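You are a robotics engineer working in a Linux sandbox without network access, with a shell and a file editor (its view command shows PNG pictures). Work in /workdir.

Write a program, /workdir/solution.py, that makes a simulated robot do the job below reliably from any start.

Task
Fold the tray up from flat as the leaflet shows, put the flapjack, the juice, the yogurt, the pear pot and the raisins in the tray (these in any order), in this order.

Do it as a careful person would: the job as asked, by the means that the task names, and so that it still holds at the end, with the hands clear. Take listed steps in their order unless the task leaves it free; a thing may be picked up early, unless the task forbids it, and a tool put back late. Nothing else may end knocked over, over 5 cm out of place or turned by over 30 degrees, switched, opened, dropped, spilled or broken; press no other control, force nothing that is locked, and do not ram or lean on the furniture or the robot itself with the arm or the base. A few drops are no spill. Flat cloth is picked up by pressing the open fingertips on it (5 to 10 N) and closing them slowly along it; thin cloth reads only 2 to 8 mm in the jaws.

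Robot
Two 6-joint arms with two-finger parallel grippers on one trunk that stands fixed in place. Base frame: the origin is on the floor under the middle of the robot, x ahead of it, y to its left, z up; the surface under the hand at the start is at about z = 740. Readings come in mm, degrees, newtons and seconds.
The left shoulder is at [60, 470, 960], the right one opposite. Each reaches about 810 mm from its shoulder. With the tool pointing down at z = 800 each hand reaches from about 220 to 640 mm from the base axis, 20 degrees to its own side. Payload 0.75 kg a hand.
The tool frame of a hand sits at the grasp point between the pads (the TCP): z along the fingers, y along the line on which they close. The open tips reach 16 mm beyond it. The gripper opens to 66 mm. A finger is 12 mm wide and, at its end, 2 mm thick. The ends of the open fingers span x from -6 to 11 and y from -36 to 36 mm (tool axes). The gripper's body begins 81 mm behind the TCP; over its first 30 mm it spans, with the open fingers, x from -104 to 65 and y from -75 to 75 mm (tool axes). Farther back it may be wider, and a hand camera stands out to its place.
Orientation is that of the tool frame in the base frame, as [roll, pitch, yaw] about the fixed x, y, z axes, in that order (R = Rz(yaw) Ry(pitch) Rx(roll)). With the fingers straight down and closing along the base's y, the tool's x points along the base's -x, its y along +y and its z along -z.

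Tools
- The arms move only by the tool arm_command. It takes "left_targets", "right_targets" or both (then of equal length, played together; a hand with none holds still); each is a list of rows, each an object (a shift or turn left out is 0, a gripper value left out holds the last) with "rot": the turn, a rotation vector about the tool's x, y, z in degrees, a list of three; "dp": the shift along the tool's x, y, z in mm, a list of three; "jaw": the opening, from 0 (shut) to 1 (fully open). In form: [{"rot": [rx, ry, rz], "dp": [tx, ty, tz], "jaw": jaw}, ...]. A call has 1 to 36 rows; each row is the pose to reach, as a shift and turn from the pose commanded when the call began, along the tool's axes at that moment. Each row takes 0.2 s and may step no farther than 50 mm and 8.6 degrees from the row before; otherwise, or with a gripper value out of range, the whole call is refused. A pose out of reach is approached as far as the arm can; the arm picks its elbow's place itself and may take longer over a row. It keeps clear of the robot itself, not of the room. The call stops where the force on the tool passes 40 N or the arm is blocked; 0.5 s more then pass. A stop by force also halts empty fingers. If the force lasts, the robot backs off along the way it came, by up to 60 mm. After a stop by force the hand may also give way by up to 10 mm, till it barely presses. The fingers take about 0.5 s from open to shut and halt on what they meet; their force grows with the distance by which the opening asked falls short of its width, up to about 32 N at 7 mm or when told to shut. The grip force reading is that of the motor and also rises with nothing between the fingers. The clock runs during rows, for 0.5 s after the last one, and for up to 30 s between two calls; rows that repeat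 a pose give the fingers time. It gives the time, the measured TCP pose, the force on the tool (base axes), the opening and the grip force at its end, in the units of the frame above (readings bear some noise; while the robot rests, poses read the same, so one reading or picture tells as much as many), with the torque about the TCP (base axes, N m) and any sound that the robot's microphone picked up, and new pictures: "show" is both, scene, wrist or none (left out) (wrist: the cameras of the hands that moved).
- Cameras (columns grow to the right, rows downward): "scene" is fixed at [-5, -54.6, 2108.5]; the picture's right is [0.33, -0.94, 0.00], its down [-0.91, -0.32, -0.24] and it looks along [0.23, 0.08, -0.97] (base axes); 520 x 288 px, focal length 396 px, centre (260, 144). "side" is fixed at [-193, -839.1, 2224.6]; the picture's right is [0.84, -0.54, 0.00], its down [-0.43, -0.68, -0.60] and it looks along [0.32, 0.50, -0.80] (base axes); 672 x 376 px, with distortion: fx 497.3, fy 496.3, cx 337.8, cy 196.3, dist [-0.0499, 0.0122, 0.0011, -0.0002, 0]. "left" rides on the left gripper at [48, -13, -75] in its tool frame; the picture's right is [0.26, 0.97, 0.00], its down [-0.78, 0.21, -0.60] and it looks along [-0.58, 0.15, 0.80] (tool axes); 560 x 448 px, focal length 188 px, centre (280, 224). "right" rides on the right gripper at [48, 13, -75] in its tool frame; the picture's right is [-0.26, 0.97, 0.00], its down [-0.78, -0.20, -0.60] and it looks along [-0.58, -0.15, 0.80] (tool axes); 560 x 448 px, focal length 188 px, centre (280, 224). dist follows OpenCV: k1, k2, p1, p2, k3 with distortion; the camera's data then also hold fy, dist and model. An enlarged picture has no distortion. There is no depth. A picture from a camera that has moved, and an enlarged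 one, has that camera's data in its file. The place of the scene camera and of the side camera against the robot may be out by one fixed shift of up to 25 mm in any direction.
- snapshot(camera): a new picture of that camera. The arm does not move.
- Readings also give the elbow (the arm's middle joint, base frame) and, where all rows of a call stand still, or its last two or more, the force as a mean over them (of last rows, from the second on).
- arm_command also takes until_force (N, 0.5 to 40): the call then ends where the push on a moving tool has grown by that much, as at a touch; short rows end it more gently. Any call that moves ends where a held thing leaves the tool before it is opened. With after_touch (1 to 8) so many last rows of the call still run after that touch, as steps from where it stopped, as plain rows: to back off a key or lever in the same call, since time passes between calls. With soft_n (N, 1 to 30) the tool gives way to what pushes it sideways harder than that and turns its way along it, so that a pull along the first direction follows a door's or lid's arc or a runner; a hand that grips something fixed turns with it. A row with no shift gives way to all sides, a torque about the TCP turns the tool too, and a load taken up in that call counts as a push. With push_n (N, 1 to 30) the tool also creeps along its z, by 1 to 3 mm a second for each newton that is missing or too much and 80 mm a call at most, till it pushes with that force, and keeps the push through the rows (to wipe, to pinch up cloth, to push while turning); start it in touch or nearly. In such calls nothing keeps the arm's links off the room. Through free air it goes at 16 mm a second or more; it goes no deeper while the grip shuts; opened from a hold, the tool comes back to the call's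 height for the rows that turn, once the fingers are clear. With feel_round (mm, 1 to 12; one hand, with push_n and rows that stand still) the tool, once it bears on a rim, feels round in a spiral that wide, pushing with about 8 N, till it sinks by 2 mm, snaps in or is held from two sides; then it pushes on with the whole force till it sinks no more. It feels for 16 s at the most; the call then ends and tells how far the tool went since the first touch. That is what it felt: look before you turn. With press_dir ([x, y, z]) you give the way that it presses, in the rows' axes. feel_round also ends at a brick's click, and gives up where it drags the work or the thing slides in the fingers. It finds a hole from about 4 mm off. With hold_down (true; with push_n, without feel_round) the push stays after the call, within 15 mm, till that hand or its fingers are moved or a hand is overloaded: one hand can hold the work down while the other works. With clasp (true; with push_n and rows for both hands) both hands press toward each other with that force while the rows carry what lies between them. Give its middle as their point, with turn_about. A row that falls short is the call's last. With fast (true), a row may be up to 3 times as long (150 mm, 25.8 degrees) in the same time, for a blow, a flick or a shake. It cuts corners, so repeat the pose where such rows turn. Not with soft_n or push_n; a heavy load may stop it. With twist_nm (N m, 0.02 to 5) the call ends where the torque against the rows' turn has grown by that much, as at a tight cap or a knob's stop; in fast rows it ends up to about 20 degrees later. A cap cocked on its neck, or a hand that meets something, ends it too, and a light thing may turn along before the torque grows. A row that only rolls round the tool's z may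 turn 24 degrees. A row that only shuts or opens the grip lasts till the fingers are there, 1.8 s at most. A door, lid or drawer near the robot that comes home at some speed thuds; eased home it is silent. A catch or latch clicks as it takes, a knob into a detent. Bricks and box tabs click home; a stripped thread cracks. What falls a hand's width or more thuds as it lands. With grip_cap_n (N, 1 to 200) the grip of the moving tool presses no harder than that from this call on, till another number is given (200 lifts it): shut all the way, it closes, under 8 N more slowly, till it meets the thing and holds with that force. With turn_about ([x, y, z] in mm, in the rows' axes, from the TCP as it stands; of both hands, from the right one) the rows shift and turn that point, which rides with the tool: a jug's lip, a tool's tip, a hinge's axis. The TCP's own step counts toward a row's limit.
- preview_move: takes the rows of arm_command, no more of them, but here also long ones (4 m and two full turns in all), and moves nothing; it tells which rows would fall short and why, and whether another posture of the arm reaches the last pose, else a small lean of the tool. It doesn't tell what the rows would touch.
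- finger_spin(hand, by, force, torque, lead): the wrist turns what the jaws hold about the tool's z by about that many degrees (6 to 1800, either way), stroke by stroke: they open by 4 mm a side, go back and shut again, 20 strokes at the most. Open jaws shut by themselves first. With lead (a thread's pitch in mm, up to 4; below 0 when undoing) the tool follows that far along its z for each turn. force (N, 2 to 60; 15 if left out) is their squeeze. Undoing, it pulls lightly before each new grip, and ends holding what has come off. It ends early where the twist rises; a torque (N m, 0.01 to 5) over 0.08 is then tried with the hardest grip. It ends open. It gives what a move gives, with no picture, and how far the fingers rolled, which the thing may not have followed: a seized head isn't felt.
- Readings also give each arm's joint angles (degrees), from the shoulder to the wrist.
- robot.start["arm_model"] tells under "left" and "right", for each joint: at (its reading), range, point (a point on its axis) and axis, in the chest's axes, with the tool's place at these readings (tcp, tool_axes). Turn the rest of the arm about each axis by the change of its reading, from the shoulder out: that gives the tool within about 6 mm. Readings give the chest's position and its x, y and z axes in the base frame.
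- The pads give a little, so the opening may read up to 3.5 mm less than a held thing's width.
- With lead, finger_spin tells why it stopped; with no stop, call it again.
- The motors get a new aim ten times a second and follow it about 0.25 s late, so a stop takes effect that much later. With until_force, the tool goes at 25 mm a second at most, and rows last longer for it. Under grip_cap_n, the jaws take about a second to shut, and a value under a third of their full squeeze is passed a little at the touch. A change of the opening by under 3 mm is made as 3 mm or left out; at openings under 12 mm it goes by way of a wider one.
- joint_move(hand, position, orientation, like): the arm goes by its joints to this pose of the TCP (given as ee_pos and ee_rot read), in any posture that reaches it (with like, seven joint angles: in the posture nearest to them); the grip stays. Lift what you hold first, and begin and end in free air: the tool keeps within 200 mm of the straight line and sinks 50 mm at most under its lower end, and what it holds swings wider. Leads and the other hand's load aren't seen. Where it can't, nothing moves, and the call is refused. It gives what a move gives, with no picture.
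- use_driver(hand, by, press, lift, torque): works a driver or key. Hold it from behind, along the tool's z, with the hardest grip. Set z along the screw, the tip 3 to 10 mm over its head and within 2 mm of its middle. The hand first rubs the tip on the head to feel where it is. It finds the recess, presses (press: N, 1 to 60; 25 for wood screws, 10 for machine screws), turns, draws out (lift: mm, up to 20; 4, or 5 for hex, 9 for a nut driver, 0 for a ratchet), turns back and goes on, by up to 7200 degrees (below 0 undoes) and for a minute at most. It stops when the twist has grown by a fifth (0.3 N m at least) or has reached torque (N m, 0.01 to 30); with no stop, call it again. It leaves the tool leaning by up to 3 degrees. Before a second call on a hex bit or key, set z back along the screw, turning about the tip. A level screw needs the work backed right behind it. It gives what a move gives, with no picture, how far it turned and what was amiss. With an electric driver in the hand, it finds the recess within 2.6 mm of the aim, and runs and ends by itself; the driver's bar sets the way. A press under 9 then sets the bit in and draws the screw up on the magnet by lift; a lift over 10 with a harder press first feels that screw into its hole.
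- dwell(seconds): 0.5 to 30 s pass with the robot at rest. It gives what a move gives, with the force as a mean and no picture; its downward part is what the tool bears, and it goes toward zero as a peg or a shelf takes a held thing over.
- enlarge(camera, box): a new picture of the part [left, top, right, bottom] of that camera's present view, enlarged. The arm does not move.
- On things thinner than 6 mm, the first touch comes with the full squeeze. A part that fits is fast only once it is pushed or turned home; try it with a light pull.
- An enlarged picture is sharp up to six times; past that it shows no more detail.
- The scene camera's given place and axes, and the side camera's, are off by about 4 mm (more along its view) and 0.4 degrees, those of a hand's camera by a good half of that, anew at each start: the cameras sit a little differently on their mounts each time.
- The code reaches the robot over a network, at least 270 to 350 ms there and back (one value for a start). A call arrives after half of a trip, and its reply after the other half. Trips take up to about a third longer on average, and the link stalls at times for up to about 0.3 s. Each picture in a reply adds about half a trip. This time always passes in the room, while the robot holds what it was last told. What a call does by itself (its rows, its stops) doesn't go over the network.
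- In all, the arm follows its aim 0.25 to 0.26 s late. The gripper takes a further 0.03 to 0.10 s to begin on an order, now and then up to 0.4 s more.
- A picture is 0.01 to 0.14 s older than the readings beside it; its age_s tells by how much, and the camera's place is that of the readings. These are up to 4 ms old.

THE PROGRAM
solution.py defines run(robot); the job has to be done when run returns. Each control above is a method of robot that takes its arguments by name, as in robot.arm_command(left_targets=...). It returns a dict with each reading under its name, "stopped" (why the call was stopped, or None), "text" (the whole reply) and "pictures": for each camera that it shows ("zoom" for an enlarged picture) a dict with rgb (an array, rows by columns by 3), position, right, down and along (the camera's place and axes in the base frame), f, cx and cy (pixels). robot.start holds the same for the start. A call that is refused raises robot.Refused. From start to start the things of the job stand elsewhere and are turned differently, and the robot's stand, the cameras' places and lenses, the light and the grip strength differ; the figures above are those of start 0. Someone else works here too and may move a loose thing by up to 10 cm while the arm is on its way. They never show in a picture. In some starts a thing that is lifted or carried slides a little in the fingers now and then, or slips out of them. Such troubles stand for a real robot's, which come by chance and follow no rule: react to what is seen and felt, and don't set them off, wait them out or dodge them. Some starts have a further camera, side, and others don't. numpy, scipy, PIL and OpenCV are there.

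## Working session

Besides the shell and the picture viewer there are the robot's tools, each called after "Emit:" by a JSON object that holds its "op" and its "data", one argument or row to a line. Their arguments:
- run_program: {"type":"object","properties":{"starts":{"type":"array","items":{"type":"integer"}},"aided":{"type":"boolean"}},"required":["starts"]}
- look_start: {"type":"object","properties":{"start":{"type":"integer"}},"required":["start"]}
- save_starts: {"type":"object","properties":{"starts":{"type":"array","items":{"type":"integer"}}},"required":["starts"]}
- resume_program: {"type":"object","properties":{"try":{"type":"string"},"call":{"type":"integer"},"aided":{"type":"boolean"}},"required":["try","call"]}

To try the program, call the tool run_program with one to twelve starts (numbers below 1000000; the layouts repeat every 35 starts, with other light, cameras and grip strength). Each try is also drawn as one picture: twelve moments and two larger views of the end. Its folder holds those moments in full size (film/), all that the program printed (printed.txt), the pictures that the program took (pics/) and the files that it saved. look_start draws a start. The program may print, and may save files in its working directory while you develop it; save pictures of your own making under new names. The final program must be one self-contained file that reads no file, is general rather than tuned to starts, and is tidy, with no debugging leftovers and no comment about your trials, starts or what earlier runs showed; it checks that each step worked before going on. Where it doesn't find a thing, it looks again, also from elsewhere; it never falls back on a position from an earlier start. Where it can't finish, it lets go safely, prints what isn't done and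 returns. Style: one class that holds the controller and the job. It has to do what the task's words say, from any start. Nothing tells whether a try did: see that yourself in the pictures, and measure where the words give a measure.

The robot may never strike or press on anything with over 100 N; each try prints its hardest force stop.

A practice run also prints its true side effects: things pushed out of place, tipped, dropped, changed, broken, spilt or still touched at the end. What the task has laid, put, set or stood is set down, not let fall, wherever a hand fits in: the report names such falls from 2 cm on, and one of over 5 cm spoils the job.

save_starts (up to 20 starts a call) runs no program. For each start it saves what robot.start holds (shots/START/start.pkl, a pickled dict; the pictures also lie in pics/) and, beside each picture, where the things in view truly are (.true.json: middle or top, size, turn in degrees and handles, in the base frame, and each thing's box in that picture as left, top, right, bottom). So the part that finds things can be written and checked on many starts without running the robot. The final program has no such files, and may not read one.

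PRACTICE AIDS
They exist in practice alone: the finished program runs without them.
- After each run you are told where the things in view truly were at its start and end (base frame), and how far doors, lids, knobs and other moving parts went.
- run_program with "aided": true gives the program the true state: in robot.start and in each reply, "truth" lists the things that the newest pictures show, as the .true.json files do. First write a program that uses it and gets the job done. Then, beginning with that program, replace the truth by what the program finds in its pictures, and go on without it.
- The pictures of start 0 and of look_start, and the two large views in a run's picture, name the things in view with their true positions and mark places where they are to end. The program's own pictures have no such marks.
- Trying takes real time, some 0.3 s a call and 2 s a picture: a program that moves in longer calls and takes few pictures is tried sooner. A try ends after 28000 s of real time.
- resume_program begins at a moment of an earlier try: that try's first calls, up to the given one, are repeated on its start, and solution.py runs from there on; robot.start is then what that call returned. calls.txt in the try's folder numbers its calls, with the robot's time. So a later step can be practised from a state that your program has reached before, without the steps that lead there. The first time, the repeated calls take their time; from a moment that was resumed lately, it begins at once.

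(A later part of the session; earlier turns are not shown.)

```bash
cd /workdir && wc -l src/*.py dev/hooks.py && cat mk.sh && cat src/a_head.py src/b_shapes.py
```

```text
  178 src/a_head.py
  310 src/b_shapes.py
  179 src/c_motion.py
  182 src/d_look.py
  222 src/e_fold.py
  247 src/f_foods.py
  135 src/g_job.py
  126 dev/hooks.py
 1579 total
#!/bin/bash
cd /workdir
if [ "$1" = final ]; then cat src/*.py > solution.py; else cat src/*.py dev/hooks.py dev/$1.py > solution.py; fi
python3 -c "import ast;ast.parse(open('solution.py').read())"
"""Folds the roll-end tray up from its flat blank and packs the five foods into it.

Lengths are in mm, angles in degrees, forces in N. The tray frame has its origin on the table
under the middle of the tray's floor, X along the tray to the robot's right and Y away from it.
"""
from collections import Counter
from contextlib import contextmanager
from functools import lru_cache
from itertools import product
from types import SimpleNamespace

import cv2
import numpy as np
from scipy.ndimage import map_coordinates
from scipy.optimize import least_squares
from scipy.spatial.transform import Rotation

TABLE = 740.0
UP = np.array([0.0, 0.0, 1.0])
SIDE = {"right": 1, "left": -1}
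OTHER = {"right": "left", "left": "right"}

# The blank: an ear's outline, and the end flap's panels with their length and half widths.
EAR = [(0, 2.7), (69, 2.7), (72.5, 6.5), (72.5, 35), (48, 47.2), (0, 51.3)]
FLAP = [("outer", 53.2, 77.8, 77.8), ("top", 6.7, 73.7, 73.7), ("inner", 51.4, 73.7, 71.0)]

# The way of the fingertip that rolls an inner wall in: X, height, the tool's lean and its opening.
ROLL = [(90, 92, 50, 66), (75, 82, 50, 66), (68, 68, 44, 66), (67, 54, 33, 59),
        (69, 42, 22, 52), (74, 30, 12, 44), (82, 20, 4, 36), (88, 11, 0, 30)]

# The foods, lowest first: hue (middle, half range) and least tint, size, height at which they are
# held, grip force and the turns by which they can topple; the round ones with (radius, height) profiles.
FOODS = {
    "flapjack": SimpleNamespace(hue=(122, 24), tint=0.22, size=(80, 36, 22), grip=17, squeeze=4,
                                falls=[(90, 0, 0)], profile=None),
    "pear pot": SimpleNamespace(hue=(-110, 22), tint=0.45, size=(56, 56, 48), grip=42, squeeze=7,
                                falls=[(80, 0, 0), (180, 0, 0)], profile=[[(19, 0), (28, 48)]]),
    "raisins": SimpleNamespace(hue=(50, 22), tint=0.28, size=(52, 24, 72), grip=58, squeeze=6,
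                               falls=[(90, 0, 0), (0, 90, 0)], profile=None),
    "yogurt": SimpleNamespace(hue=(0, 25), tint=0.25, size=(42, 42, 86), grip=47, squeeze=7,
                              falls=[(90, 0, 0)], profile=[[(20, 0), (21, 48), (12, 74)], [(15, 75), (15, 86)]]),
    "juice": SimpleNamespace(hue=(-60, 18), tint=0.7, size=(48, 38, 105), grip=88, squeeze=8,
                             falls=[(90, 0, 0), (0, 90, 0)], profile=None),
}
# Ways to hold a food: the jaws' play, the fingertips' place behind and beside the usual one, and the cost.
HOLDS = [(24, 0, 0, 0), (12, 8, 0, 30), (12, 8, 11, 55), (12, 8, -11, 55), (10, 6, 19, 85), (10, 6, -19, 85)]

# The chroma of white, counted from the table's.
WHITE = np.array([0.05, 0.18])

# The room that the hands need for folding, as (low, high) corners in the tray frame.
WORK_ROOM = [((-262, -200, 0), (262, 200, 200)), ((-380, -30, 30), (380, 30, 200)), ((-380, -70, 100), (380, 110, 200))]
WALLS = [((-114, s * 77 - 2, 0), (114, s * 77 + 2, 57)) for s in (1, -1)] + \
        [((s * 110 - 5, -79, 0), (s * 110 + 5, 79, 57)) for s in (1, -1)]
PLATE = ((-100, -660, TABLE), (172, 660, 835))
LEAFLET_LEAN = 30

# The arms: joint ranges, stiffness (N m per degree), and the lag that friction and weight cause.
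RANGE = np.array([[-175, 175], [-104, 70], [2, 178], [-175, 175], [-105, 126], [-175, 175]], float)
STIFFNESS = np.array([3.5, 4.6, 4.0, 0.7, 0.65, 0.6])
LAG = np.array([0.18, 1.03, 0.48, 0.15, 0.3, 0.15])
SAG = np.array([0.0, 1.0, 0.3, 0.0, 0.0, 0.0])
LEAST_TURN = np.array([0.08, 0.08, 0.1, 0.2, 0.2, 0.4])
OPENING = 66.0
TIPS = np.array([2.5, 0.0, 16.0])
SIGHT = np.array([-0.15, 0.0, 0.99])
SAFE_HEIGHT = 160


class Setback(Exception):
    """A step did not work out."""


def sin(a):
    return np.sin(np.radians(a))


def cos(a):
    return np.cos(np.radians(a))


def tan(a):
    return np.tan(np.radians(a))


def bearing(v):
    return float(np.degrees(np.arctan2(v[1], v[0])))


def wrap(a, period=360.0):
    return (a + period / 2) % period - period / 2


def unit(v):
    return np.asarray(v, float) / np.linalg.norm(v)


def turn(vector):
    return Rotation.from_rotvec(vector, degrees=True).as_matrix()


def turn_vector(R):
    return Rotation.from_matrix(R).as_rotvec(degrees=True)


def about_y(a):
    return np.array([[cos(a), 0, sin(a)], [0, 1, 0], [-sin(a), 0, cos(a)]])


def about_z(a):
    return np.array([[cos(a), -sin(a), 0], [sin(a), cos(a), 0], [0, 0, 1]])


def axes(z, x):
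    """The tool orientation with the fingers along z and the camera's side toward x."""
    z = unit(z)
    x = unit(np.asarray(x, float) - z * np.dot(x, z))
    return np.column_stack([x, np.cross(z, x), z])


def orientations(leans):
    """The tool pointing down, or leaning every way by these angles, at every roll; each with its lean."""
    return [(lean, axes([tan(lean) * cos(heading), tan(lean) * sin(heading), -1], [cos(roll), sin(roll), 0]))
            for lean, heading in [(0, 0)] + [(lean, heading) for lean in leans for heading in range(0, 360, 45)]
            for roll in range(0, 360, 30)]


def forward(hand, q):
    """TCP position and orientation at joint angles q."""
    s = SIDE[hand]
    R = about_z(s * q[0]) @ about_y(q[1])
    p = np.array([60.0, -470.0 * s, 960.0]) + R @ [59.6, 0, 300]
    R = R @ about_y(q[2])
    p = p + 300 * R[:, 2]
    R = R @ about_z(s * q[3]) @ about_y(q[4]) @ about_z(s * q[5])
    return p + 200 * R[:, 2], R


def inverse(hand, p, R):
    """Joint angles, elbow up, for a TCP pose; None where the arm is too short."""
    s = SIDE[hand]
    wrist = p - 200 * R[:, 2] - [60.0, -470.0 * s, 960.0]
    upper, lower, reach = np.hypot(59.6, 300), 300.0, np.linalg.norm(wrist)
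    if not 60 < reach < upper + lower:
        return None
    q1 = bearing(wrist)
    slope = bearing((wrist[2], np.hypot(wrist[0], wrist[1])))
    shoulder = np.degrees(np.arccos((upper**2 + reach**2 - lower**2) / (2 * upper * reach)))
    elbow = np.degrees(np.arccos((lower**2 + reach**2 - upper**2) / (2 * lower * reach)))
    q2 = slope - shoulder - bearing((300, 59.6))
    q3 = slope + elbow - q2
    M = (about_z(q1) @ about_y(q2 + q3)).T @ R
    q5 = np.degrees(np.arccos(np.clip(M[2, 2], -1, 1)))
    return np.array([s * q1, q2, q3, s * bearing(M[:, 2]), q5, s * bearing((-M[2, 0], M[2, 1]))])


def jacobian(hand, q):
    """TCP shift (m) and turn (rad) for one radian of each joint."""
    p, R = forward(hand, q)
    moved = [forward(hand, q + 0.01 * step) for step in np.eye(6)]
    return np.array([np.r_[(a - p) / 1000 / np.radians(0.01), turn_vector(A @ R.T) / 0.01] for a, A in moved]).T


def digging(hand, tip, R, direction):
    """How much of the friction on fingertips that slide this way the soft arm turns into more pressure."""
    J = jacobian(hand, inverse(hand, tip - R @ TIPS, R))[:3]
    give = (J / STIFFNESS) @ J.T
    return max(give[2] @ unit(direction) / give[2, 2], 0)


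def rest_place(hand):
    return np.array([340, -440 * SIDE[hand], TABLE + 250])


def goal(tip=None, R=None, jaw=None, push=None):
    """A waypoint: place of the steered point, orientation, opening, force. None keeps the last."""
    return tip, R, jaw, push

# ---------------------------------------------------------------- shapes, as lists of convex parts


def slab(origin, u, v, corners):
    """A piece of card whose corners are given along the unit vectors u and v."""
    face = origin + np.array(corners, float) @ [u, v]
    normal = 1.4 * np.cross(u, v)
    return np.vstack([face + normal, face - normal])


def tray_shape(folds):
    """The tray's panels for these crease angles; a crease that is not named lies flat."""
    X, Y, base = np.eye(3)[0], np.eye(3)[1], 1.4 * UP
    parts = [slab(base, X, Y, [(x, y) for x in (-113.2, 113.2) for y in (-76.5, 76.5)])]
    for s in (1, -1):
        a = folds.get(("wall", s), 0)
        foot, up, inward = base + 76.5 * s * Y, s * cos(a) * Y + sin(a) * UP, cos(a) * UP - s * sin(a) * Y
        parts.append(slab(foot, X, up, [(x, y) for x in (-110, 110) for y in (0, 53.3)]))
        for hand, e in SIDE.items():
            a = folds.get(("ear", hand, s), 0)
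            parts.append(slab(foot + 110 * e * X, e * cos(a) * X + sin(a) * inward, up, EAR))
    for hand, e in SIDE.items():
        foot, a = base + 113.2 * e * X, 0
        for crease, length, near, far in FLAP:
            a += folds.get((crease, hand), 0)
            along = e * cos(a) * X + sin(a) * UP
            parts.append(slab(foot, along, Y, [(0, -near), (0, near), (length, far), (length, -far)]))
            foot = foot + length * along
    return parts


def box(low, high):
    return np.array([[x, y, z] for x in (low[0], high[0]) for y in (low[1], high[1]) for z in (low[2], high[2])], float)


def edge_points(corners, spacing):
    """Points along the edges of a box."""
    return np.vstack([np.linspace(corners[i], corners[j], 2 + int(np.linalg.norm(corners[j] - corners[i]) / spacing))
                      for i in range(8) for j in range(i) if i ^ j in (1, 2, 4)])


def food_shape(name):
    """The upright food about its middle."""
    food = FOODS[name]
    half = np.array(food.size) / 2
    if food.profile:
        return [np.array([[r * cos(a), r * sin(a), z - half[2]] for r, z in part for a in range(0, 360, 18)])
                for part in food.profile]
    return [np.vstack([box(bevel - half, half - bevel) for bevel in 2.5 * (1 - np.eye(3))])]


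def food_points(name):
    """Points over the surface of the upright food, about its middle."""
    half = np.array(FOODS[name].size) / 2
    return np.vstack(food_shape(name)) if FOODS[name].profile else edge_points(box(-half, half), 10)


def upright(food):
    return food.R[2, 2] > 0.9


def placed(parts, x, y, yaw):
    return [part @ about_z(yaw).T + [x, y, TABLE] for part in parts]


def block(low, high, position=np.zeros(3), R=np.eye(3), radius=0.0):
    """An obstacle: a box in the given frame, its edges along z rounded."""
    low, high = np.array(low, float), np.array(high, float)
    return position + R @ (low + high) / 2, R, (high - low) / 2 - [radius, radius, 0], radius


def distance(points, blocks):
    least = np.inf
    for centre, R, half, radius in blocks:
        beyond = np.maximum(np.abs((points - centre) @ R) - half, 0)
        least = min(least, np.hypot(np.maximum(np.hypot(beyond[:, 0], beyond[:, 1]) - radius, 0), beyond[:, 2]).min())
    return least


# ---------------------------------------------------------------- pictures


def chroma_and_light(rgb):
    log = np.log(cv2.GaussianBlur(rgb.astype(np.float32), (0, 0), 0.6) + 6)
    return log[..., ::2] - log[..., 1:2], log.mean(2)


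def table_chroma(picture):
    """The green table's chroma as this camera renders it: the least red of what lies in the table's place."""
    chroma, light = chroma_and_light(picture["rgb"])
    pixels = project(camera_of(picture), np.array([[x, y, TABLE] for x in range(210, 600, 10) for y in range(-550, 550, 10)]))
    samples = np.column_stack([sample(chroma[..., i], pixels) for i in (0, 1)])[sample(light, pixels) > 4.2]
    return np.median(samples[samples[:, 0] < np.percentile(samples[:, 0], 30)], axis=0)


def colours(rgb, table):
    """Per-pixel masks of the table, the card and the foods, given the table's chroma roughly."""
    chroma, light = chroma_and_light(rgb)
    lit = (light[::3, ::3] > 4.2) & (light[::3, ::3] < 5.4)
    samples, level = chroma[::3, ::3][lit], 4.95
    for radius in (0.1, 0.08, 0.06, 0.06):
        near = np.linalg.norm(samples - table, axis=1) < radius
        if near.sum() > 200:
            table, level = np.median(samples[near], axis=0), np.median(light[::3, ::3][lit][near])
    chroma, light = chroma - table, light - level
    red, blue = np.moveaxis(chroma - WHITE, 2, 0)
    overexposed = (rgb[..., 0] > 240) & (blue < -0.55)
    red = np.where(overexposed, np.maximum(red, -0.5 * blue), red)
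    tint, hue = np.hypot(red, blue), np.degrees(np.arctan2(blue, red))
    masks = {"table": np.clip((0.22 - np.linalg.norm(chroma, axis=2)) / 0.14, 0, 1) * (light > -0.8),
             "tray": (chroma[..., 0] > 0.13) & (chroma[..., 1] < 0) & (chroma[..., 1] > -1.7 * chroma[..., 0]) & (light > -1.3)}
    for name, food in FOODS.items():
        off = np.abs(wrap(hue - food.hue[0])) - food.hue[1]
        sure = cv2.medianBlur(np.uint8((off < 0) & (tint > food.tint) & (light > -1.7)), 3)
        masks[name] = np.maximum(sure, 0.5 * ((off < 8) | (tint < 0.25)) * (light > -0.7) * (masks["table"] < 0.3))
    return {name: mask.astype(np.float32) for name, mask in masks.items()}


def disc(diameter):
    return cv2.getStructuringElement(cv2.MORPH_ELLIPSE, (diameter, diameter))


def single_out(view, name, tray):
    """The view with the food's pale and shiny parts added to it, and with all but other foods counted as table."""
    card = view.masks["tray"] * cv2.dilate(fill(view.open.shape, [project(view, part) for part in tray]), disc(9))
    sure = np.uint8(view.masks[name] > 0.7)
    others = cv2.dilate(np.uint8(np.max([view.masks[other] for other in FOODS if other != name], 0) > 0.7), disc(5))
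    others = cv2.morphologyEx(others, cv2.MORPH_CLOSE, disc(9))
    beside = cv2.distanceTransform(1 - sure, cv2.DIST_L2, 5) < max(15, 0.5 * np.sqrt(sure.sum()))
    likely = (view.masks[name] > 0.3) & (card == 0) & (others == 0) & beside
    body = cv2.morphologyEx(sure | likely, cv2.MORPH_CLOSE, disc(9)).astype(np.float32)
    ground = np.max([view.masks["table"], card, 0.7 * view.open * (1 - others)], 0)
    return SimpleNamespace(**{**vars(view), "masks": {name: body, "table": ground * (1 - body)}})


def camera_of(picture):
    return SimpleNamespace(position=np.array(picture["position"]), f=picture["f"], centre=np.array([picture["cx"], picture["cy"]]) - 0.5,
                           axes=np.column_stack([picture["right"], picture["down"], picture["along"]]))


def project(view, points):
    """Pixel places of points, which must lie in front of the camera."""
    local = (points - view.position) @ view.axes
    return view.centre + view.f * local[..., :2] / np.maximum(local[..., 2:], 8)


def sample(image, pixels):
    return map_coordinates(image, [pixels[..., 1], pixels[..., 0]], order=1)


def fill(size, outlines):
    """The mask covered by the convex hulls of these pixel sets."""
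    mask = np.zeros(size, np.uint8)
    for pixels in outlines:
        cv2.fillConvexPoly(mask, cv2.convexHull((np.clip(pixels, -2e4, 2e4) * 16).astype(np.int32)), 1, shift=4)
    return mask


def agreement(view, name, parts):
    """By how many pixels the thing's own colour outweighs the table's inside its silhouette."""
    evidence = view.masks[name] - view.masks["table"]
    return cv2.sumElems(cv2.bitwise_and(evidence, evidence, mask=fill(evidence.shape, [project(view, p) for p in parts])))[0]


def climb(name, scene, x, steps):
    """Steps the numbers up and down for as long as the views and parts that `scene` makes of them agree better."""
    def score(y):
        return sum(agreement(view, name, parts) for view, parts in scene(y))
    moves, best = np.diag(steps)[steps > 0], score(x)
    for scale in (1, 1, 1, 0.5, 0.5, 0.25):
        for move in scale * np.vstack([moves, -moves]):
            while (tried := score(x + move)) > best:
                x, best = x + move, tried
    return x


def search(view, name, shape, middle, radius, yaws, cell):
    """Slides a shape's silhouette over the table; gives its best pose and how well that matches (up to 1)."""
    def shadow(part):
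        return view.position[:2] + (part - view.position)[:, :2] * ((view.position[2] - TABLE) / (view.position[2] - part[:, 2:]))
    shadows = [[(shadow(part) - middle) / cell for part in placed(shape, *middle, yaw)] for yaw in yaws]
    corners = np.vstack([np.vstack(parts) for parts in shadows])
    low, high, steps = np.floor(corners.min(0)) - 7, np.ceil(corners.max(0)) + 7, int(radius / cell)
    grid = np.stack(np.meshgrid(*(np.arange(a - steps, b + steps + 1) for a, b in zip(low, high))), -1) * cell + middle
    evidence = sample(view.masks[name] - view.masks["table"], project(view, np.dstack([grid, np.full(grid.shape[:2], TABLE)])))
    best = (-1, None)
    for yaw, parts in zip(yaws, shadows):
        inside = fill((high - low + 1).astype(int)[::-1], [part - low for part in parts])
        around = cv2.dilate(inside, np.ones((13, 13), np.uint8)) - inside
        template = (inside / inside.sum() - around / around.sum()).astype(np.float32) / 2
        _, score, _, at = cv2.minMaxLoc(cv2.matchTemplate(evidence, template, cv2.TM_CCORR))
        if score > best[0]:
            best = (score, np.r_[middle + (np.array(at) - steps) * cell, yaw])
    return best[1], best[0]


def match_outline(view, name, parts, reach):
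    """Pairs points of the silhouette with the nearest place where the thing's colour ends on the table."""
    pixels = [project(view, part) for part in parts]
    size = view.masks[name].shape
    first, second, share, normals, offset = [], [], [], [], 0
    for uv in pixels:
        hull = cv2.convexHull(uv.astype(np.float32), returnPoints=False)[:, 0]
        for a, b in zip(hull, np.roll(hull, -1)):
            side = uv[b] - uv[a]
            n = min(int(np.linalg.norm(side) / 4) + 1, 150)
            first += [offset + a] * n
            second += [offset + b] * n
            share += list((np.arange(n) + 0.5) / n)
            normals += [np.array([side[1], -side[0]]) / (np.linalg.norm(side) + 1e-9)] * n
        offset += len(uv)
    first, second, share, normals = np.array(first), np.array(second), np.array(share)[:, None], np.array(normals)
    vertices = np.vstack(parts)
    uv = project(view, vertices[first] * (1 - share) + vertices[second] * share)
    keep = (sample(view.open, uv) > 0.5) & (sample(fill(size, pixels), uv + 2 * normals) == 0)
    along = np.arange(-reach - 4, reach + 4.1, 0.5)
    lines = uv[keep, None] + along[:, None] * normals[keep, None]
    inside, outside = sample(view.masks[name], lines), sample(view.masks["table"], lines)
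    at = np.arange(8, len(along) - 8)
    step = outside[:, at + 2] - outside[:, at - 2]
    clean = np.minimum(np.maximum(inside[:, at - 4], inside[:, at - 8]), np.minimum(outside[:, at + 4], outside[:, at + 8]))
    score = (clean > 0.6) * step * np.exp(-(along[at] / reach) ** 2 / 2)
    best, found = at[score.argmax(1)], score.max(1) > 0.25
    window = np.take_along_axis(outside, best[:, None] + np.arange(-4, 5), 1)
    shift = along[best] + 2.25 - 0.5 * np.minimum(window / (window[:, -1:] + 1e-6), 1).sum(1)
    first, second, share, normals, uv = (a[keep][found] for a in (first, second, share, normals, uv))
    return SimpleNamespace(first=first, second=second, share=share, normals=normals,
                           pixels=uv + shift[found, None] * normals, sought=int(keep.sum()))


def misses(view, parts, pairs):
    """How far, in pixels, the silhouette's points lie outside the edges they are paired with."""
    vertices = np.vstack(parts)
    uv = project(view, vertices[pairs.first] * (1 - pairs.share) + vertices[pairs.second] * pairs.share)
    return np.sum((uv - pairs.pixels) * pairs.normals, 1)


def adjust(scene, pairs, x, start, spread, tolerance):
    """The numbers near `start` for which the views and parts made by `scene` fit their pairs, and the misses."""
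    def residuals(y):
        return np.concatenate([misses(*seen, paired) + y[-1] for seen, paired in zip(scene(y[:-1]), pairs)]
                              + [(y[:-1] - start) / spread, 3 * y[-1:]])
    result = least_squares(residuals, np.r_[x, 0], loss="cauchy", f_scale=tolerance, x_scale=np.r_[spread, 1], max_nfev=15)
    return result.x[:-1], np.abs(result.fun[:-len(result.x)])


def fit(name, scene, start, spread, reaches, guess=None):
    """Pairs and adjusts in turn; gives the numbers, the pairs and the share of the visible outline that matches."""
    x = start if guess is None else guess
    for reach in reaches:
        pairs = [match_outline(view, name, parts, reach) for view, parts in scene(x)]
        x, errors = adjust(scene, pairs, x, start, spread, max(0.7, reach / 5))
    return x, pairs, np.sum(errors < 1.5) / max(sum(paired.sought for paired in pairs), 20)


def on_level(view, pixel, z):
    """The point at height z that this pixel shows, and the sine of the angle at which it is looked down on."""
    ray = unit(view.axes @ np.r_[(pixel - view.centre) / view.f, 1])
    return view.position + ray * (z - view.position[2]) / min(ray[2], -0.01), -ray[2]


def sightings(view, name, tray):
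    """Where the food could be, judging by the patches of its colour: each with a score up to 1."""
    view, food, found = single_out(view, name, tray), FOODS[name], []
    _, _, stats, middles = cv2.connectedComponentsWithStats(np.uint8(view.masks[name]))
    for area, middle in sorted(zip(stats[1:, 4], middles[1:]), key=lambda patch: -patch[0])[:4]:
        point, steepness = on_level(view, middle, TABLE + food.size[2] / 2)
        if area < 40 or steepness < 0.4 or not (150 < point[0] < 830 and abs(point[1]) < 780):
            continue
        for tilt in [np.eye(3)] + [turn(axis) for axis in food.falls]:
            shape = [part @ tilt.T for part in food_shape(name)]
            height = -np.vstack(shape)[:, 2].min()
            shape = [part + height * UP for part in shape]
            yaws = [0] if food.profile and abs(tilt[2, 2]) > 0.9 else range(0, 360 if food.profile else 180, 12)
            rough, score = search(view, name, shape, point[:2], 45, yaws, 2)
            if score > 0.4:
                pose, _, quality = fit(name, lambda x: [(view, placed(shape, *x))], rough, np.array([8, 8, 10]), (5, 3))
                found.append(SimpleNamespace(position=np.r_[pose[:2], TABLE + height], R=about_z(pose[2]) @ tilt,
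                                             score=(score + quality) / 2, range=np.linalg.norm(point - view.position) / steepness))
    return found


def shows(view, name, food, share=0.2):
    """Whether the food's colour fills this share of the place where it should appear."""
    inside = fill(view.open.shape, [project(view, food.position + part @ food.R.T) for part in food_shape(name)]) * view.open
    return np.sum(inside * (view.masks[name] > 0.7)) > max(share * inside.sum(), 60)


def moved_camera(view, position, axes):
    return SimpleNamespace(**{**vars(view), "position": position, "axes": axes})


def finger(side, opening):
    """The corners of one finger in the tool frame."""
    return np.array([[2.5 + x * half, side * (opening / 2 + y * thick), z] for x in (-1, 1) for y in (0, 1)
                     for z, half, thick in ((16, 6, 2), (-36, 21, 25), (-62, 22, 32))])


@lru_cache(None)
def hand_points(hand, opening):
    """Points over the surface of the gripper, in the tool frame."""
    blocks = [box((-20, -76, -100), (20, 76, -75)), box((-25, -30, -200), (25, 30, -100)),
              box((-104, -22, -150), (-60, 22, -105)), box((40, 0, -100), (65, 26 * SIDE[hand], -72))]
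    points = [edge_points(corners, 20) for corners in blocks]
    for side in (1, -1):
        for edge in finger(side, opening).reshape(4, 3, 3):
            points += [np.linspace(edge[0], edge[1], 10), np.linspace(edge[1], edge[2], 3)]
    return np.unique(np.vstack(points), axis=0)
```

```bash
cd /workdir && cat src/c_motion.py
```

```text
class TrayPacker:
    def __init__(self, robot):
        self.robot = robot
        self.reply = robot.start
        self.arms = {}
        for hand in SIDE:
            camera, (p, R) = camera_of(robot.start["pictures"][hand]), self.read_pose(hand)
            self.arms[hand] = SimpleNamespace(
                offsets=np.zeros(6), mount_error=np.zeros(6), bias=-SAG, point=TIPS, jaw=self.reply[hand + "_grip_width"],
                mount=R.T @ (camera.position - p), mount_axes=R.T @ camera.axes)
            self.resync(hand)
        self.chroma = {camera: table_chroma(robot.start["pictures"][camera]) for camera in ("scene", *SIDE)}
        self.heard = ""
        self.tray = SimpleNamespace(centre=None, yaw=None, folds={}, locked=set())
        self.foods = {}
        self.tried = Counter()
        self.packed = set()
        self.trouble = None

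    @contextmanager
    def attempt(self):
        """Lets a step fail without ending the job, and keeps the reason."""
        try:
            yield
        except (Setback, self.robot.Refused) as setback:
            print("SETBACK", setback)
            self.trouble = str(setback)

    # ---------------------------------------------------------------- moving the arms

    def read_pose(self, hand):
        return (np.array(self.reply[hand + "_ee_pos"], float),
                Rotation.from_euler("xyz", self.reply[hand + "_ee_rot"], degrees=True).as_matrix())

    def read_joints(self, hand):
        q = inverse(hand, *self.read_pose(hand))
        return np.delete(self.reply[hand + "_joint angles"], 2) if q is None else q

    def true_pose(self, hand):
        return forward(hand, self.read_joints(hand) + self.arms[hand].offsets)

    def tip(self, hand):
        """Where the steered point of the hand is."""
        p, R = self.true_pose(hand)
        return p + R @ self.arms[hand].point

    def resync(self, hand, commanded=None):
        arm = self.arms[hand]
        arm.commanded = commanded or self.read_pose(hand)
        arm.aim = self.true_pose(hand)
        arm.joints = self.read_joints(hand)
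        arm.heading = np.zeros(6)
        arm.push = np.zeros(3)

    def solve(self, hand, p, R, margin=2.0):
        """The joint readings at which the TCP truly has this pose; None where out of range."""
        q = inverse(hand, p, R)
        if q is None:
            return None
        q = q - self.arms[hand].offsets
        return q if np.all(q > RANGE[:, 0] + margin) and np.all(q < RANGE[:, 1] - margin) else None

    def jump(self, hand, tip, R):
        """Joint move through free air, which also settles what pose is commanded."""
        q = self.solve(hand, tip - R @ TIPS, R)
        if q is None:
            raise Setback(f"the {hand} hand cannot reach {np.round(tip)}")
        p, R = forward(hand, q)
        self.reply = self.robot.joint_move(
            hand=hand, position=p.tolist(), like=np.insert(q, 2, 0.0).tolist(),
            orientation=Rotation.from_matrix(R).as_euler("xyz", degrees=True).tolist())
        self.resync(hand, None if self.reply["stopped"] else (p, R))
        if self.reply["stopped"]:
            raise Setback(f"the {hand} arm was stopped: {self.reply['stopped']}")

    def trace(self, hand, goals, step, angle):
        """Cuts the way through the goals into rows of TCP pose, opening and force."""
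        arm = self.arms[hand]
        now = (arm.aim[0] + arm.aim[1] @ arm.point, arm.aim[1], arm.jaw, arm.push)
        rows = []
        for wanted in goals:
            then = [old if new is None else np.asarray(new, float) for old, new in zip(now, wanted)]
            spin = turn_vector(then[1] @ now[1].T)
            n = int(np.ceil(max(np.linalg.norm(then[0] - now[0]) / step, np.linalg.norm(spin) / angle,
                                np.linalg.norm(then[3] - now[3]) / 5, 1) - 1e-6))
            for u in np.arange(1, n + 1) / n:
                tip, jaw, push = (now[i] + u * (then[i] - now[i]) for i in (0, 2, 3))
                R = turn(u * spin) @ now[1]
                rows.append((tip - R @ arm.point, R, float(jaw), push))
            now = then
        return rows

    def lead(self, hand, rows, free):
        """The poses to command so that the soft, sticky joints follow the rows with their force."""
        arm = self.arms[hand]
        joints, heading = self.read_joints(hand) if free else arm.joints, arm.heading
        commands = []
        for p, R, jaw, push in rows:
            q = self.solve(hand, p, R)
            if q is None:
                raise Setback(f"the {hand} hand cannot reach {np.round(p)}")
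            if push.any():
                q = q + jacobian(hand, q).T @ np.r_[push, np.cross(R @ arm.point, push) / 1000] / STIFFNESS
            change = q - joints
            turning = (change * heading > 0) | (np.abs(change) > LEAST_TURN)
            heading, joints = np.where(turning, np.sign(change), heading), np.where(turning, q, joints)
            commands.append((*forward(hand, joints + arm.bias + LAG * heading), jaw))
        return commands, joints, heading

    def send(self, commands, **options):
        """Plays the commanded poses of one or both hands in rows and calls of the allowed size."""
        last = {hand: (*self.arms[hand].commanded, self.arms[hand].jaw) for hand in commands}
        rows = []
        for i in range(max(map(len, commands.values()))):
            ahead = {hand: poses[min(i, len(poses) - 1)] for hand, poses in commands.items()}
            spins = {hand: turn_vector(ahead[hand][1] @ last[hand][1].T) for hand in ahead}
            n = int(np.ceil(max(max(np.linalg.norm(ahead[hand][0] - last[hand][0]) / 48,
                                    np.linalg.norm(spins[hand]) / 8.4, 1) for hand in ahead)))
            for u in np.arange(1, n + 1) / n:
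                rows.append({hand: (p + u * (ahead[hand][0] - p), turn(u * spins[hand]) @ R,
                                    jaw + u * (ahead[hand][2] - jaw)) for hand, (p, R, jaw) in last.items()})
            last = ahead
        for first in range(0, len(rows), 36):
            batch, targets = rows[first:first + 36], {}
            for hand in commands:
                p0, R0 = self.arms[hand].commanded
                targets[hand + "_targets"] = [
                    {"dp": (R0.T @ (p - p0)).tolist(), "rot": turn_vector(R0.T @ R).tolist(),
                     "jaw": float(np.clip(jaw / OPENING, 0, 1))} for p, R, jaw in (row[hand] for row in batch)]
            self.reply = self.robot.arm_command(**targets, **options)
            self.heard += self.reply["text"]
            for hand in commands:
                self.arms[hand].commanded, self.arms[hand].jaw = batch[-1][hand][:2], batch[-1][hand][2]
            if self.reply["stopped"] or "out of reach" in self.reply["text"]:
                return False
        return True

    def move_together(self, goals, free=False, step=30.0, angle=6.0, **options):
        """Moves hands through their goals. In free air the miss at the end trims later moves."""
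        rows = {hand: self.trace(hand, way, step, angle) for hand, way in goals.items()}
        plans = {hand: self.lead(hand, rows[hand], free) for hand in rows}
        if not self.send({hand: plan[0] for hand, plan in plans.items()}, **options):
            for hand in SIDE if self.reply["stopped"] else rows:
                self.resync(hand)
            raise Setback(f"a move ended early: {self.reply['stopped'] or 'out of reach'}")
        for hand, (_, joints, heading) in plans.items():
            arm = self.arms[hand]
            arm.aim, arm.push, arm.joints, arm.heading = rows[hand][-1][:2], rows[hand][-1][3], joints, heading
            if free:
                arm.joints = self.read_joints(hand)
                arm.bias = arm.bias + 0.5 * np.clip(joints - arm.joints, -1, 1) * (heading != 0)

    def move(self, hand, *goals, **options):
        self.move_together({hand: goals}, **options)

    def steer(self, hand, R=None, toward=None, opening=OPENING):
        """Makes goals refer to the fingertip on the side `toward`, else to the point between the tips."""
        self.arms[hand].point = TIPS if R is None else TIPS + [0, np.sign(R[:, 1] @ toward) * opening / 2, 0]

    def aimed(self, hand):
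        arm = self.arms[hand]
        return arm.aim[0] + arm.aim[1] @ arm.point

    def grip(self, hand, opening, force=200):
        """Moves only the fingers and gives the width at which they come to rest."""
        self.arms[hand].jaw = opening
        for _ in range(3):
            self.reply = self.robot.arm_command(**{hand + "_targets": [{"jaw": opening / OPENING}] * 3}, grip_cap_n=force)
            if self.reply["stopped"]:
                for each in SIDE:
                    self.resync(each)
            if opening or self.reply[hand + "_finger_force"] > 0.85 * force:
                break
        return self.reply[hand + "_grip_width"]

    def wait(self, seconds):
        self.reply = self.robot.dwell(seconds=seconds)
```

```bash
cd /workdir && cat src/d_look.py
```

```text
    # ---------------------------------------------------------------- looking

    def look(self, camera):
        """A new view: the camera's place and what each pixel shows, the hand's own fingers left out."""
        picture = self.robot.snapshot(camera=camera)["pictures"][camera]
        masks = colours(picture["rgb"], self.chroma[camera])
        view = SimpleNamespace(**vars(camera_of(picture)), camera=camera, masks=masks, open=np.ones_like(masks["table"]))
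        if camera not in SIDE:
            return view
        arm = self.arms[camera]
        own = moved_camera(view, arm.mount, arm.mount_axes)
        fingers = fill(view.open.shape, [project(own, finger(side, arm.jaw)) for side in (1, -1)])
        fingers[int(view.centre[1] + 0.65 * view.f):] = 1
        view.open -= cv2.dilate(fingers, np.ones((17, 17), np.uint8))
        view.masks = {name: mask * view.open for name, mask in masks.items()}
        R = view.axes @ arm.mount_axes.T
        joints = inverse(camera, view.position - R @ arm.mount, R)
        view.joints = self.read_joints(camera) if joints is None else joints
        return self.corrected(view, arm.offsets, arm.mount_error)

    def corrected(self, view, offsets, mount_error):
        arm = self.arms[view.camera]
        p, R = forward(view.camera, view.joints + offsets)
        return moved_camera(view, p + R @ (arm.mount + mount_error[:3]), R @ turn(mount_error[3:]) @ arm.mount_axes)

    def viewpoints(self, hand, target, distances):
        """Safe, reachable poses (tip, orientation, joints, lean) that put the target in clear view."""
        arm, body, found = self.arms[hand], hand_points(hand, OPENING)[::3], []
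        for lean, R in orientations((15, 30, 45)):
            for away in distances:
                p = target - R @ (arm.mount + away * SIGHT)
                q, points = self.solve(hand, p, R, margin=10), p + body @ R.T
                if (q is not None and q[4] > 15 and points[:, 2].min() > TABLE + SAFE_HEIGHT
                        and 150 < points[:, 0].min() and points[:, 0].max() < 620):
                    found.append(SimpleNamespace(tip=p + R @ TIPS, R=R, joints=q, lean=lean))
        return found

    def look_at(self, hand, target, distance, variant=0):
        """Takes a steep view of the target from a handy pose; each variant is from another side."""
        poses = self.viewpoints(hand, target, (distance, distance + 60))
        if not poses:
            raise Setback(f"the {hand} hand cannot look at {np.round(target)}")
        now = self.read_joints(hand)
        poses.sort(key=lambda pose: pose.lean + 0.15 * np.abs(pose.joints - now).max() + 0.05 * pose.tip[2]
                   + 40 * min(variant, 1) * (pose.R[:, 0] @ self.true_pose(hand)[1][:, 0]))
        self.jump(hand, poses[0].tip, poses[0].R)
        return self.look(hand)

    def rest(self, hand):
        """Takes the open hand up and to its own side, out of the other's way."""
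        self.rise(hand)
        self.jump(hand, rest_place(hand), axes(-UP, [-1, 0, 0]))

    def spot_blank(self):
        """The rough pose of the flat blank, from the fixed camera or else from a hand's."""
        middle = np.array([400.0, -50.0])
        for camera in ("scene", "right", "left"):
            view = self.look(camera) if camera == "scene" else self.look_at(camera, np.r_[middle, TABLE], 420)
            pose, score = search(view, "tray", tray_shape({}), middle, 330, range(-180, 0, 4), 6)
            if camera in SIDE:
                self.rest(camera)
            if score > 0.3:
                return pose
        raise Setback("the flat tray is not in sight")

    def varied_views(self, hand, target):
        """Views of the target from postures that differ as much as can be."""
        poses = self.viewpoints(hand, target, (290, 360))
        joints = np.array([option.joints * [2, 2, 2, 1, 2, 0.7] for option in poses])
        chosen = [int(np.argmin([option.lean for option in poses]))]
        while len(chosen) < 8:
            chosen.append(int(np.linalg.norm(joints[:, None] - joints[chosen], axis=2).min(1).argmax()))
        views = []
        for i in sorted(chosen, key=lambda i: joints[i, 5]):
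            self.jump(hand, poses[i].tip, poses[i].R)
            views.append(self.look(hand))
        self.rest(hand)
        return views

    def reconcile(self, views, pose):
        """Finds the joints' and cameras' errors and the blank's pose with which its views agree.

        Gives the share of the outline that then matches, for the worse hand.
        """
        blank = tray_shape({})

        def scene(x):
            parts, errors = placed(blank, *x[24:]), dict(zip(SIDE, x[:24].reshape(2, 2, 6)))
            return [(self.corrected(view, *errors[view.camera]), parts) for view in views]
        start = np.r_[np.zeros(24), pose]
        spread = np.r_[np.tile(np.repeat([0.5, 1, 0.8, 0.08], 3), 2), 50, 50, 10]
        rough = climb("tray", scene, start, np.r_[np.tile(np.repeat([0, 2, 0, 0], 3), 2), 10, 10, 2])
        x, pairs, _ = fit("tray", scene, start, spread, (16, 8, 4, 3), rough)
        for hand, (offsets, mount_error) in zip(SIDE, x[:24].reshape(2, 2, 6)):
            arm = self.arms[hand]
            arm.offsets, arm.mount_error = offsets, mount_error
            self.resync(hand, arm.commanded)
        self.set_tray(x[24:])
        return min(np.mean([len(paired.share) / (paired.sought + 1) for view, paired in zip(views, pairs) if view.camera == hand])
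                   for hand in SIDE)

    def calibrate(self):
        """Calibrates both arms on the flat blank, and gives the views taken of it."""
        for shift in (0, 40, -40):
            pose = self.spot_blank()
            target = np.array([max(pose[0], 330), pose[1] + shift, TABLE])
            views = [view for hand in SIDE for view in self.varied_views(hand, target)]
            if self.reconcile(views, pose) > 0.45:
                return [self.corrected(view, self.arms[view.camera].offsets, self.arms[view.camera].mount_error) for view in views]
        raise Setback("the hands' views of the flat tray do not agree")

    def set_tray(self, pose):
        self.tray.centre, self.tray.yaw = np.r_[pose[:2], TABLE], wrap(pose[2] + 90, 180) - 90

    def tray_pose(self):
        return np.r_[self.tray.centre[:2], self.tray.yaw]

    def tray_parts(self):
        return placed(tray_shape(self.tray.folds), *self.tray_pose())

    def from_tray(self, point):
        return (point - self.tray.centre) @ about_z(self.tray.yaw)

    def in_tray(self, point):
        return bool(np.all(np.abs(self.from_tray(point)[:2]) < (105, 75)))

    def follow_tray(self, view):
        """Measures the folded tray's pose anew, and moves what it holds with it; tells whether it was seen."""
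        shape, old = tray_shape(self.tray.folds), self.tray_pose()
        starts = [old, search(view, "tray", shape, old[:2], 130, old[2] + np.arange(-45, 46, 5), 5)[0]]
        fits = [fit("tray", lambda x: [(view, placed(shape, *x))], start, np.array([10, 10, 3]), (14, 8, 4, 3)) for start in starts]
        stays, strays = (agreement(view, "tray", placed(shape, *pose)) for pose, _, _ in fits)
        pose, pairs, quality = fits[int(strays > 1.03 * stays)]
        print("FOLLOW", view.camera, old, [(x[0], round(x[2], 2), len(x[1][0].share)) for x in fits], round(stays), round(strays))
        if quality < 0.35 or len(pairs[0].share) < 40:
            return False
        held = [(food, self.from_tray(food.position)) for food in self.foods.values() if self.in_tray(food.position)]
        self.tray.centre, self.tray.yaw = np.r_[pose[:2], TABLE], pose[2]
        for food, slot in held:
            food.position, food.R = self.spot("right", *slot), about_z(pose[2] - old[2]) @ food.R
        return True

    def map_table(self, views):
        """Notes where the table is bare, and how far back it is open along each line of y."""
        cells = np.dstack([*np.meshgrid(np.arange(0, 900, 5), np.arange(-800, 800, 5)), np.full((320, 180), TABLE)])
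        seen = sum((sample(view.masks["table"], project(view, cells)) > 0.7) * ((cells - view.position) @ view.axes[:, 2] > 50)
                   for view in views)
        bare = cv2.morphologyEx(np.uint8(seen > 0), cv2.MORPH_OPEN, disc(3))
        room = 5 * cv2.distanceTransform(bare, cv2.DIST_L2, 5)
        self.bare = cells[::4, ::4][room[::4, ::4] > 50]
        self.back = np.c_[np.maximum((cells[..., 0] * bare).max(1), 520), cells[:, 0, 1]][::2]

    def recognise(self, name, views):
        """Takes the food's pose from the best sighting in these views; tells whether there was a good one."""
        found = [seen for view in views for seen in sightings(view, name, self.tray_parts()) if seen.score > 0.65]
        if found:
            self.foods[name] = max(found, key=lambda seen: seen.score - seen.range / 3000 + 0.08 * upright(seen))
        return bool(found)

    def survey(self, names, views=(), least=0):
        """Looks over the table, from at least so many places, until these foods are found."""
        missing = [name for name in names if not self.recognise(name, views)]
        views = list(views)
        stations = [(hand, np.array([x, -y * SIDE[hand], TABLE]), variant) for variant in (0, 1)
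                    for pair in (((430, 300), (430, 540)), ((280, 400), (280, 120)), ((560, 330), (520, 60)))
                    for hand in SIDE for x, y in pair]
        for i, (hand, target, variant) in enumerate(stations):
            if i >= least and not missing:
                break
            self.use(hand)
            views.append(self.look_at(hand, target, 340, variant))
            missing = [name for name in missing if not self.recognise(name, views[-1:])]
        for name in missing:
            self.foods.pop(name, None)
        return views

    def use(self, hand):
        """Gets one hand up into free air and sends the other to rest."""
        self.rise(hand)
        if np.linalg.norm(self.tip(OTHER[hand]) - rest_place(OTHER[hand])) > 40:
            self.rest(OTHER[hand])
```

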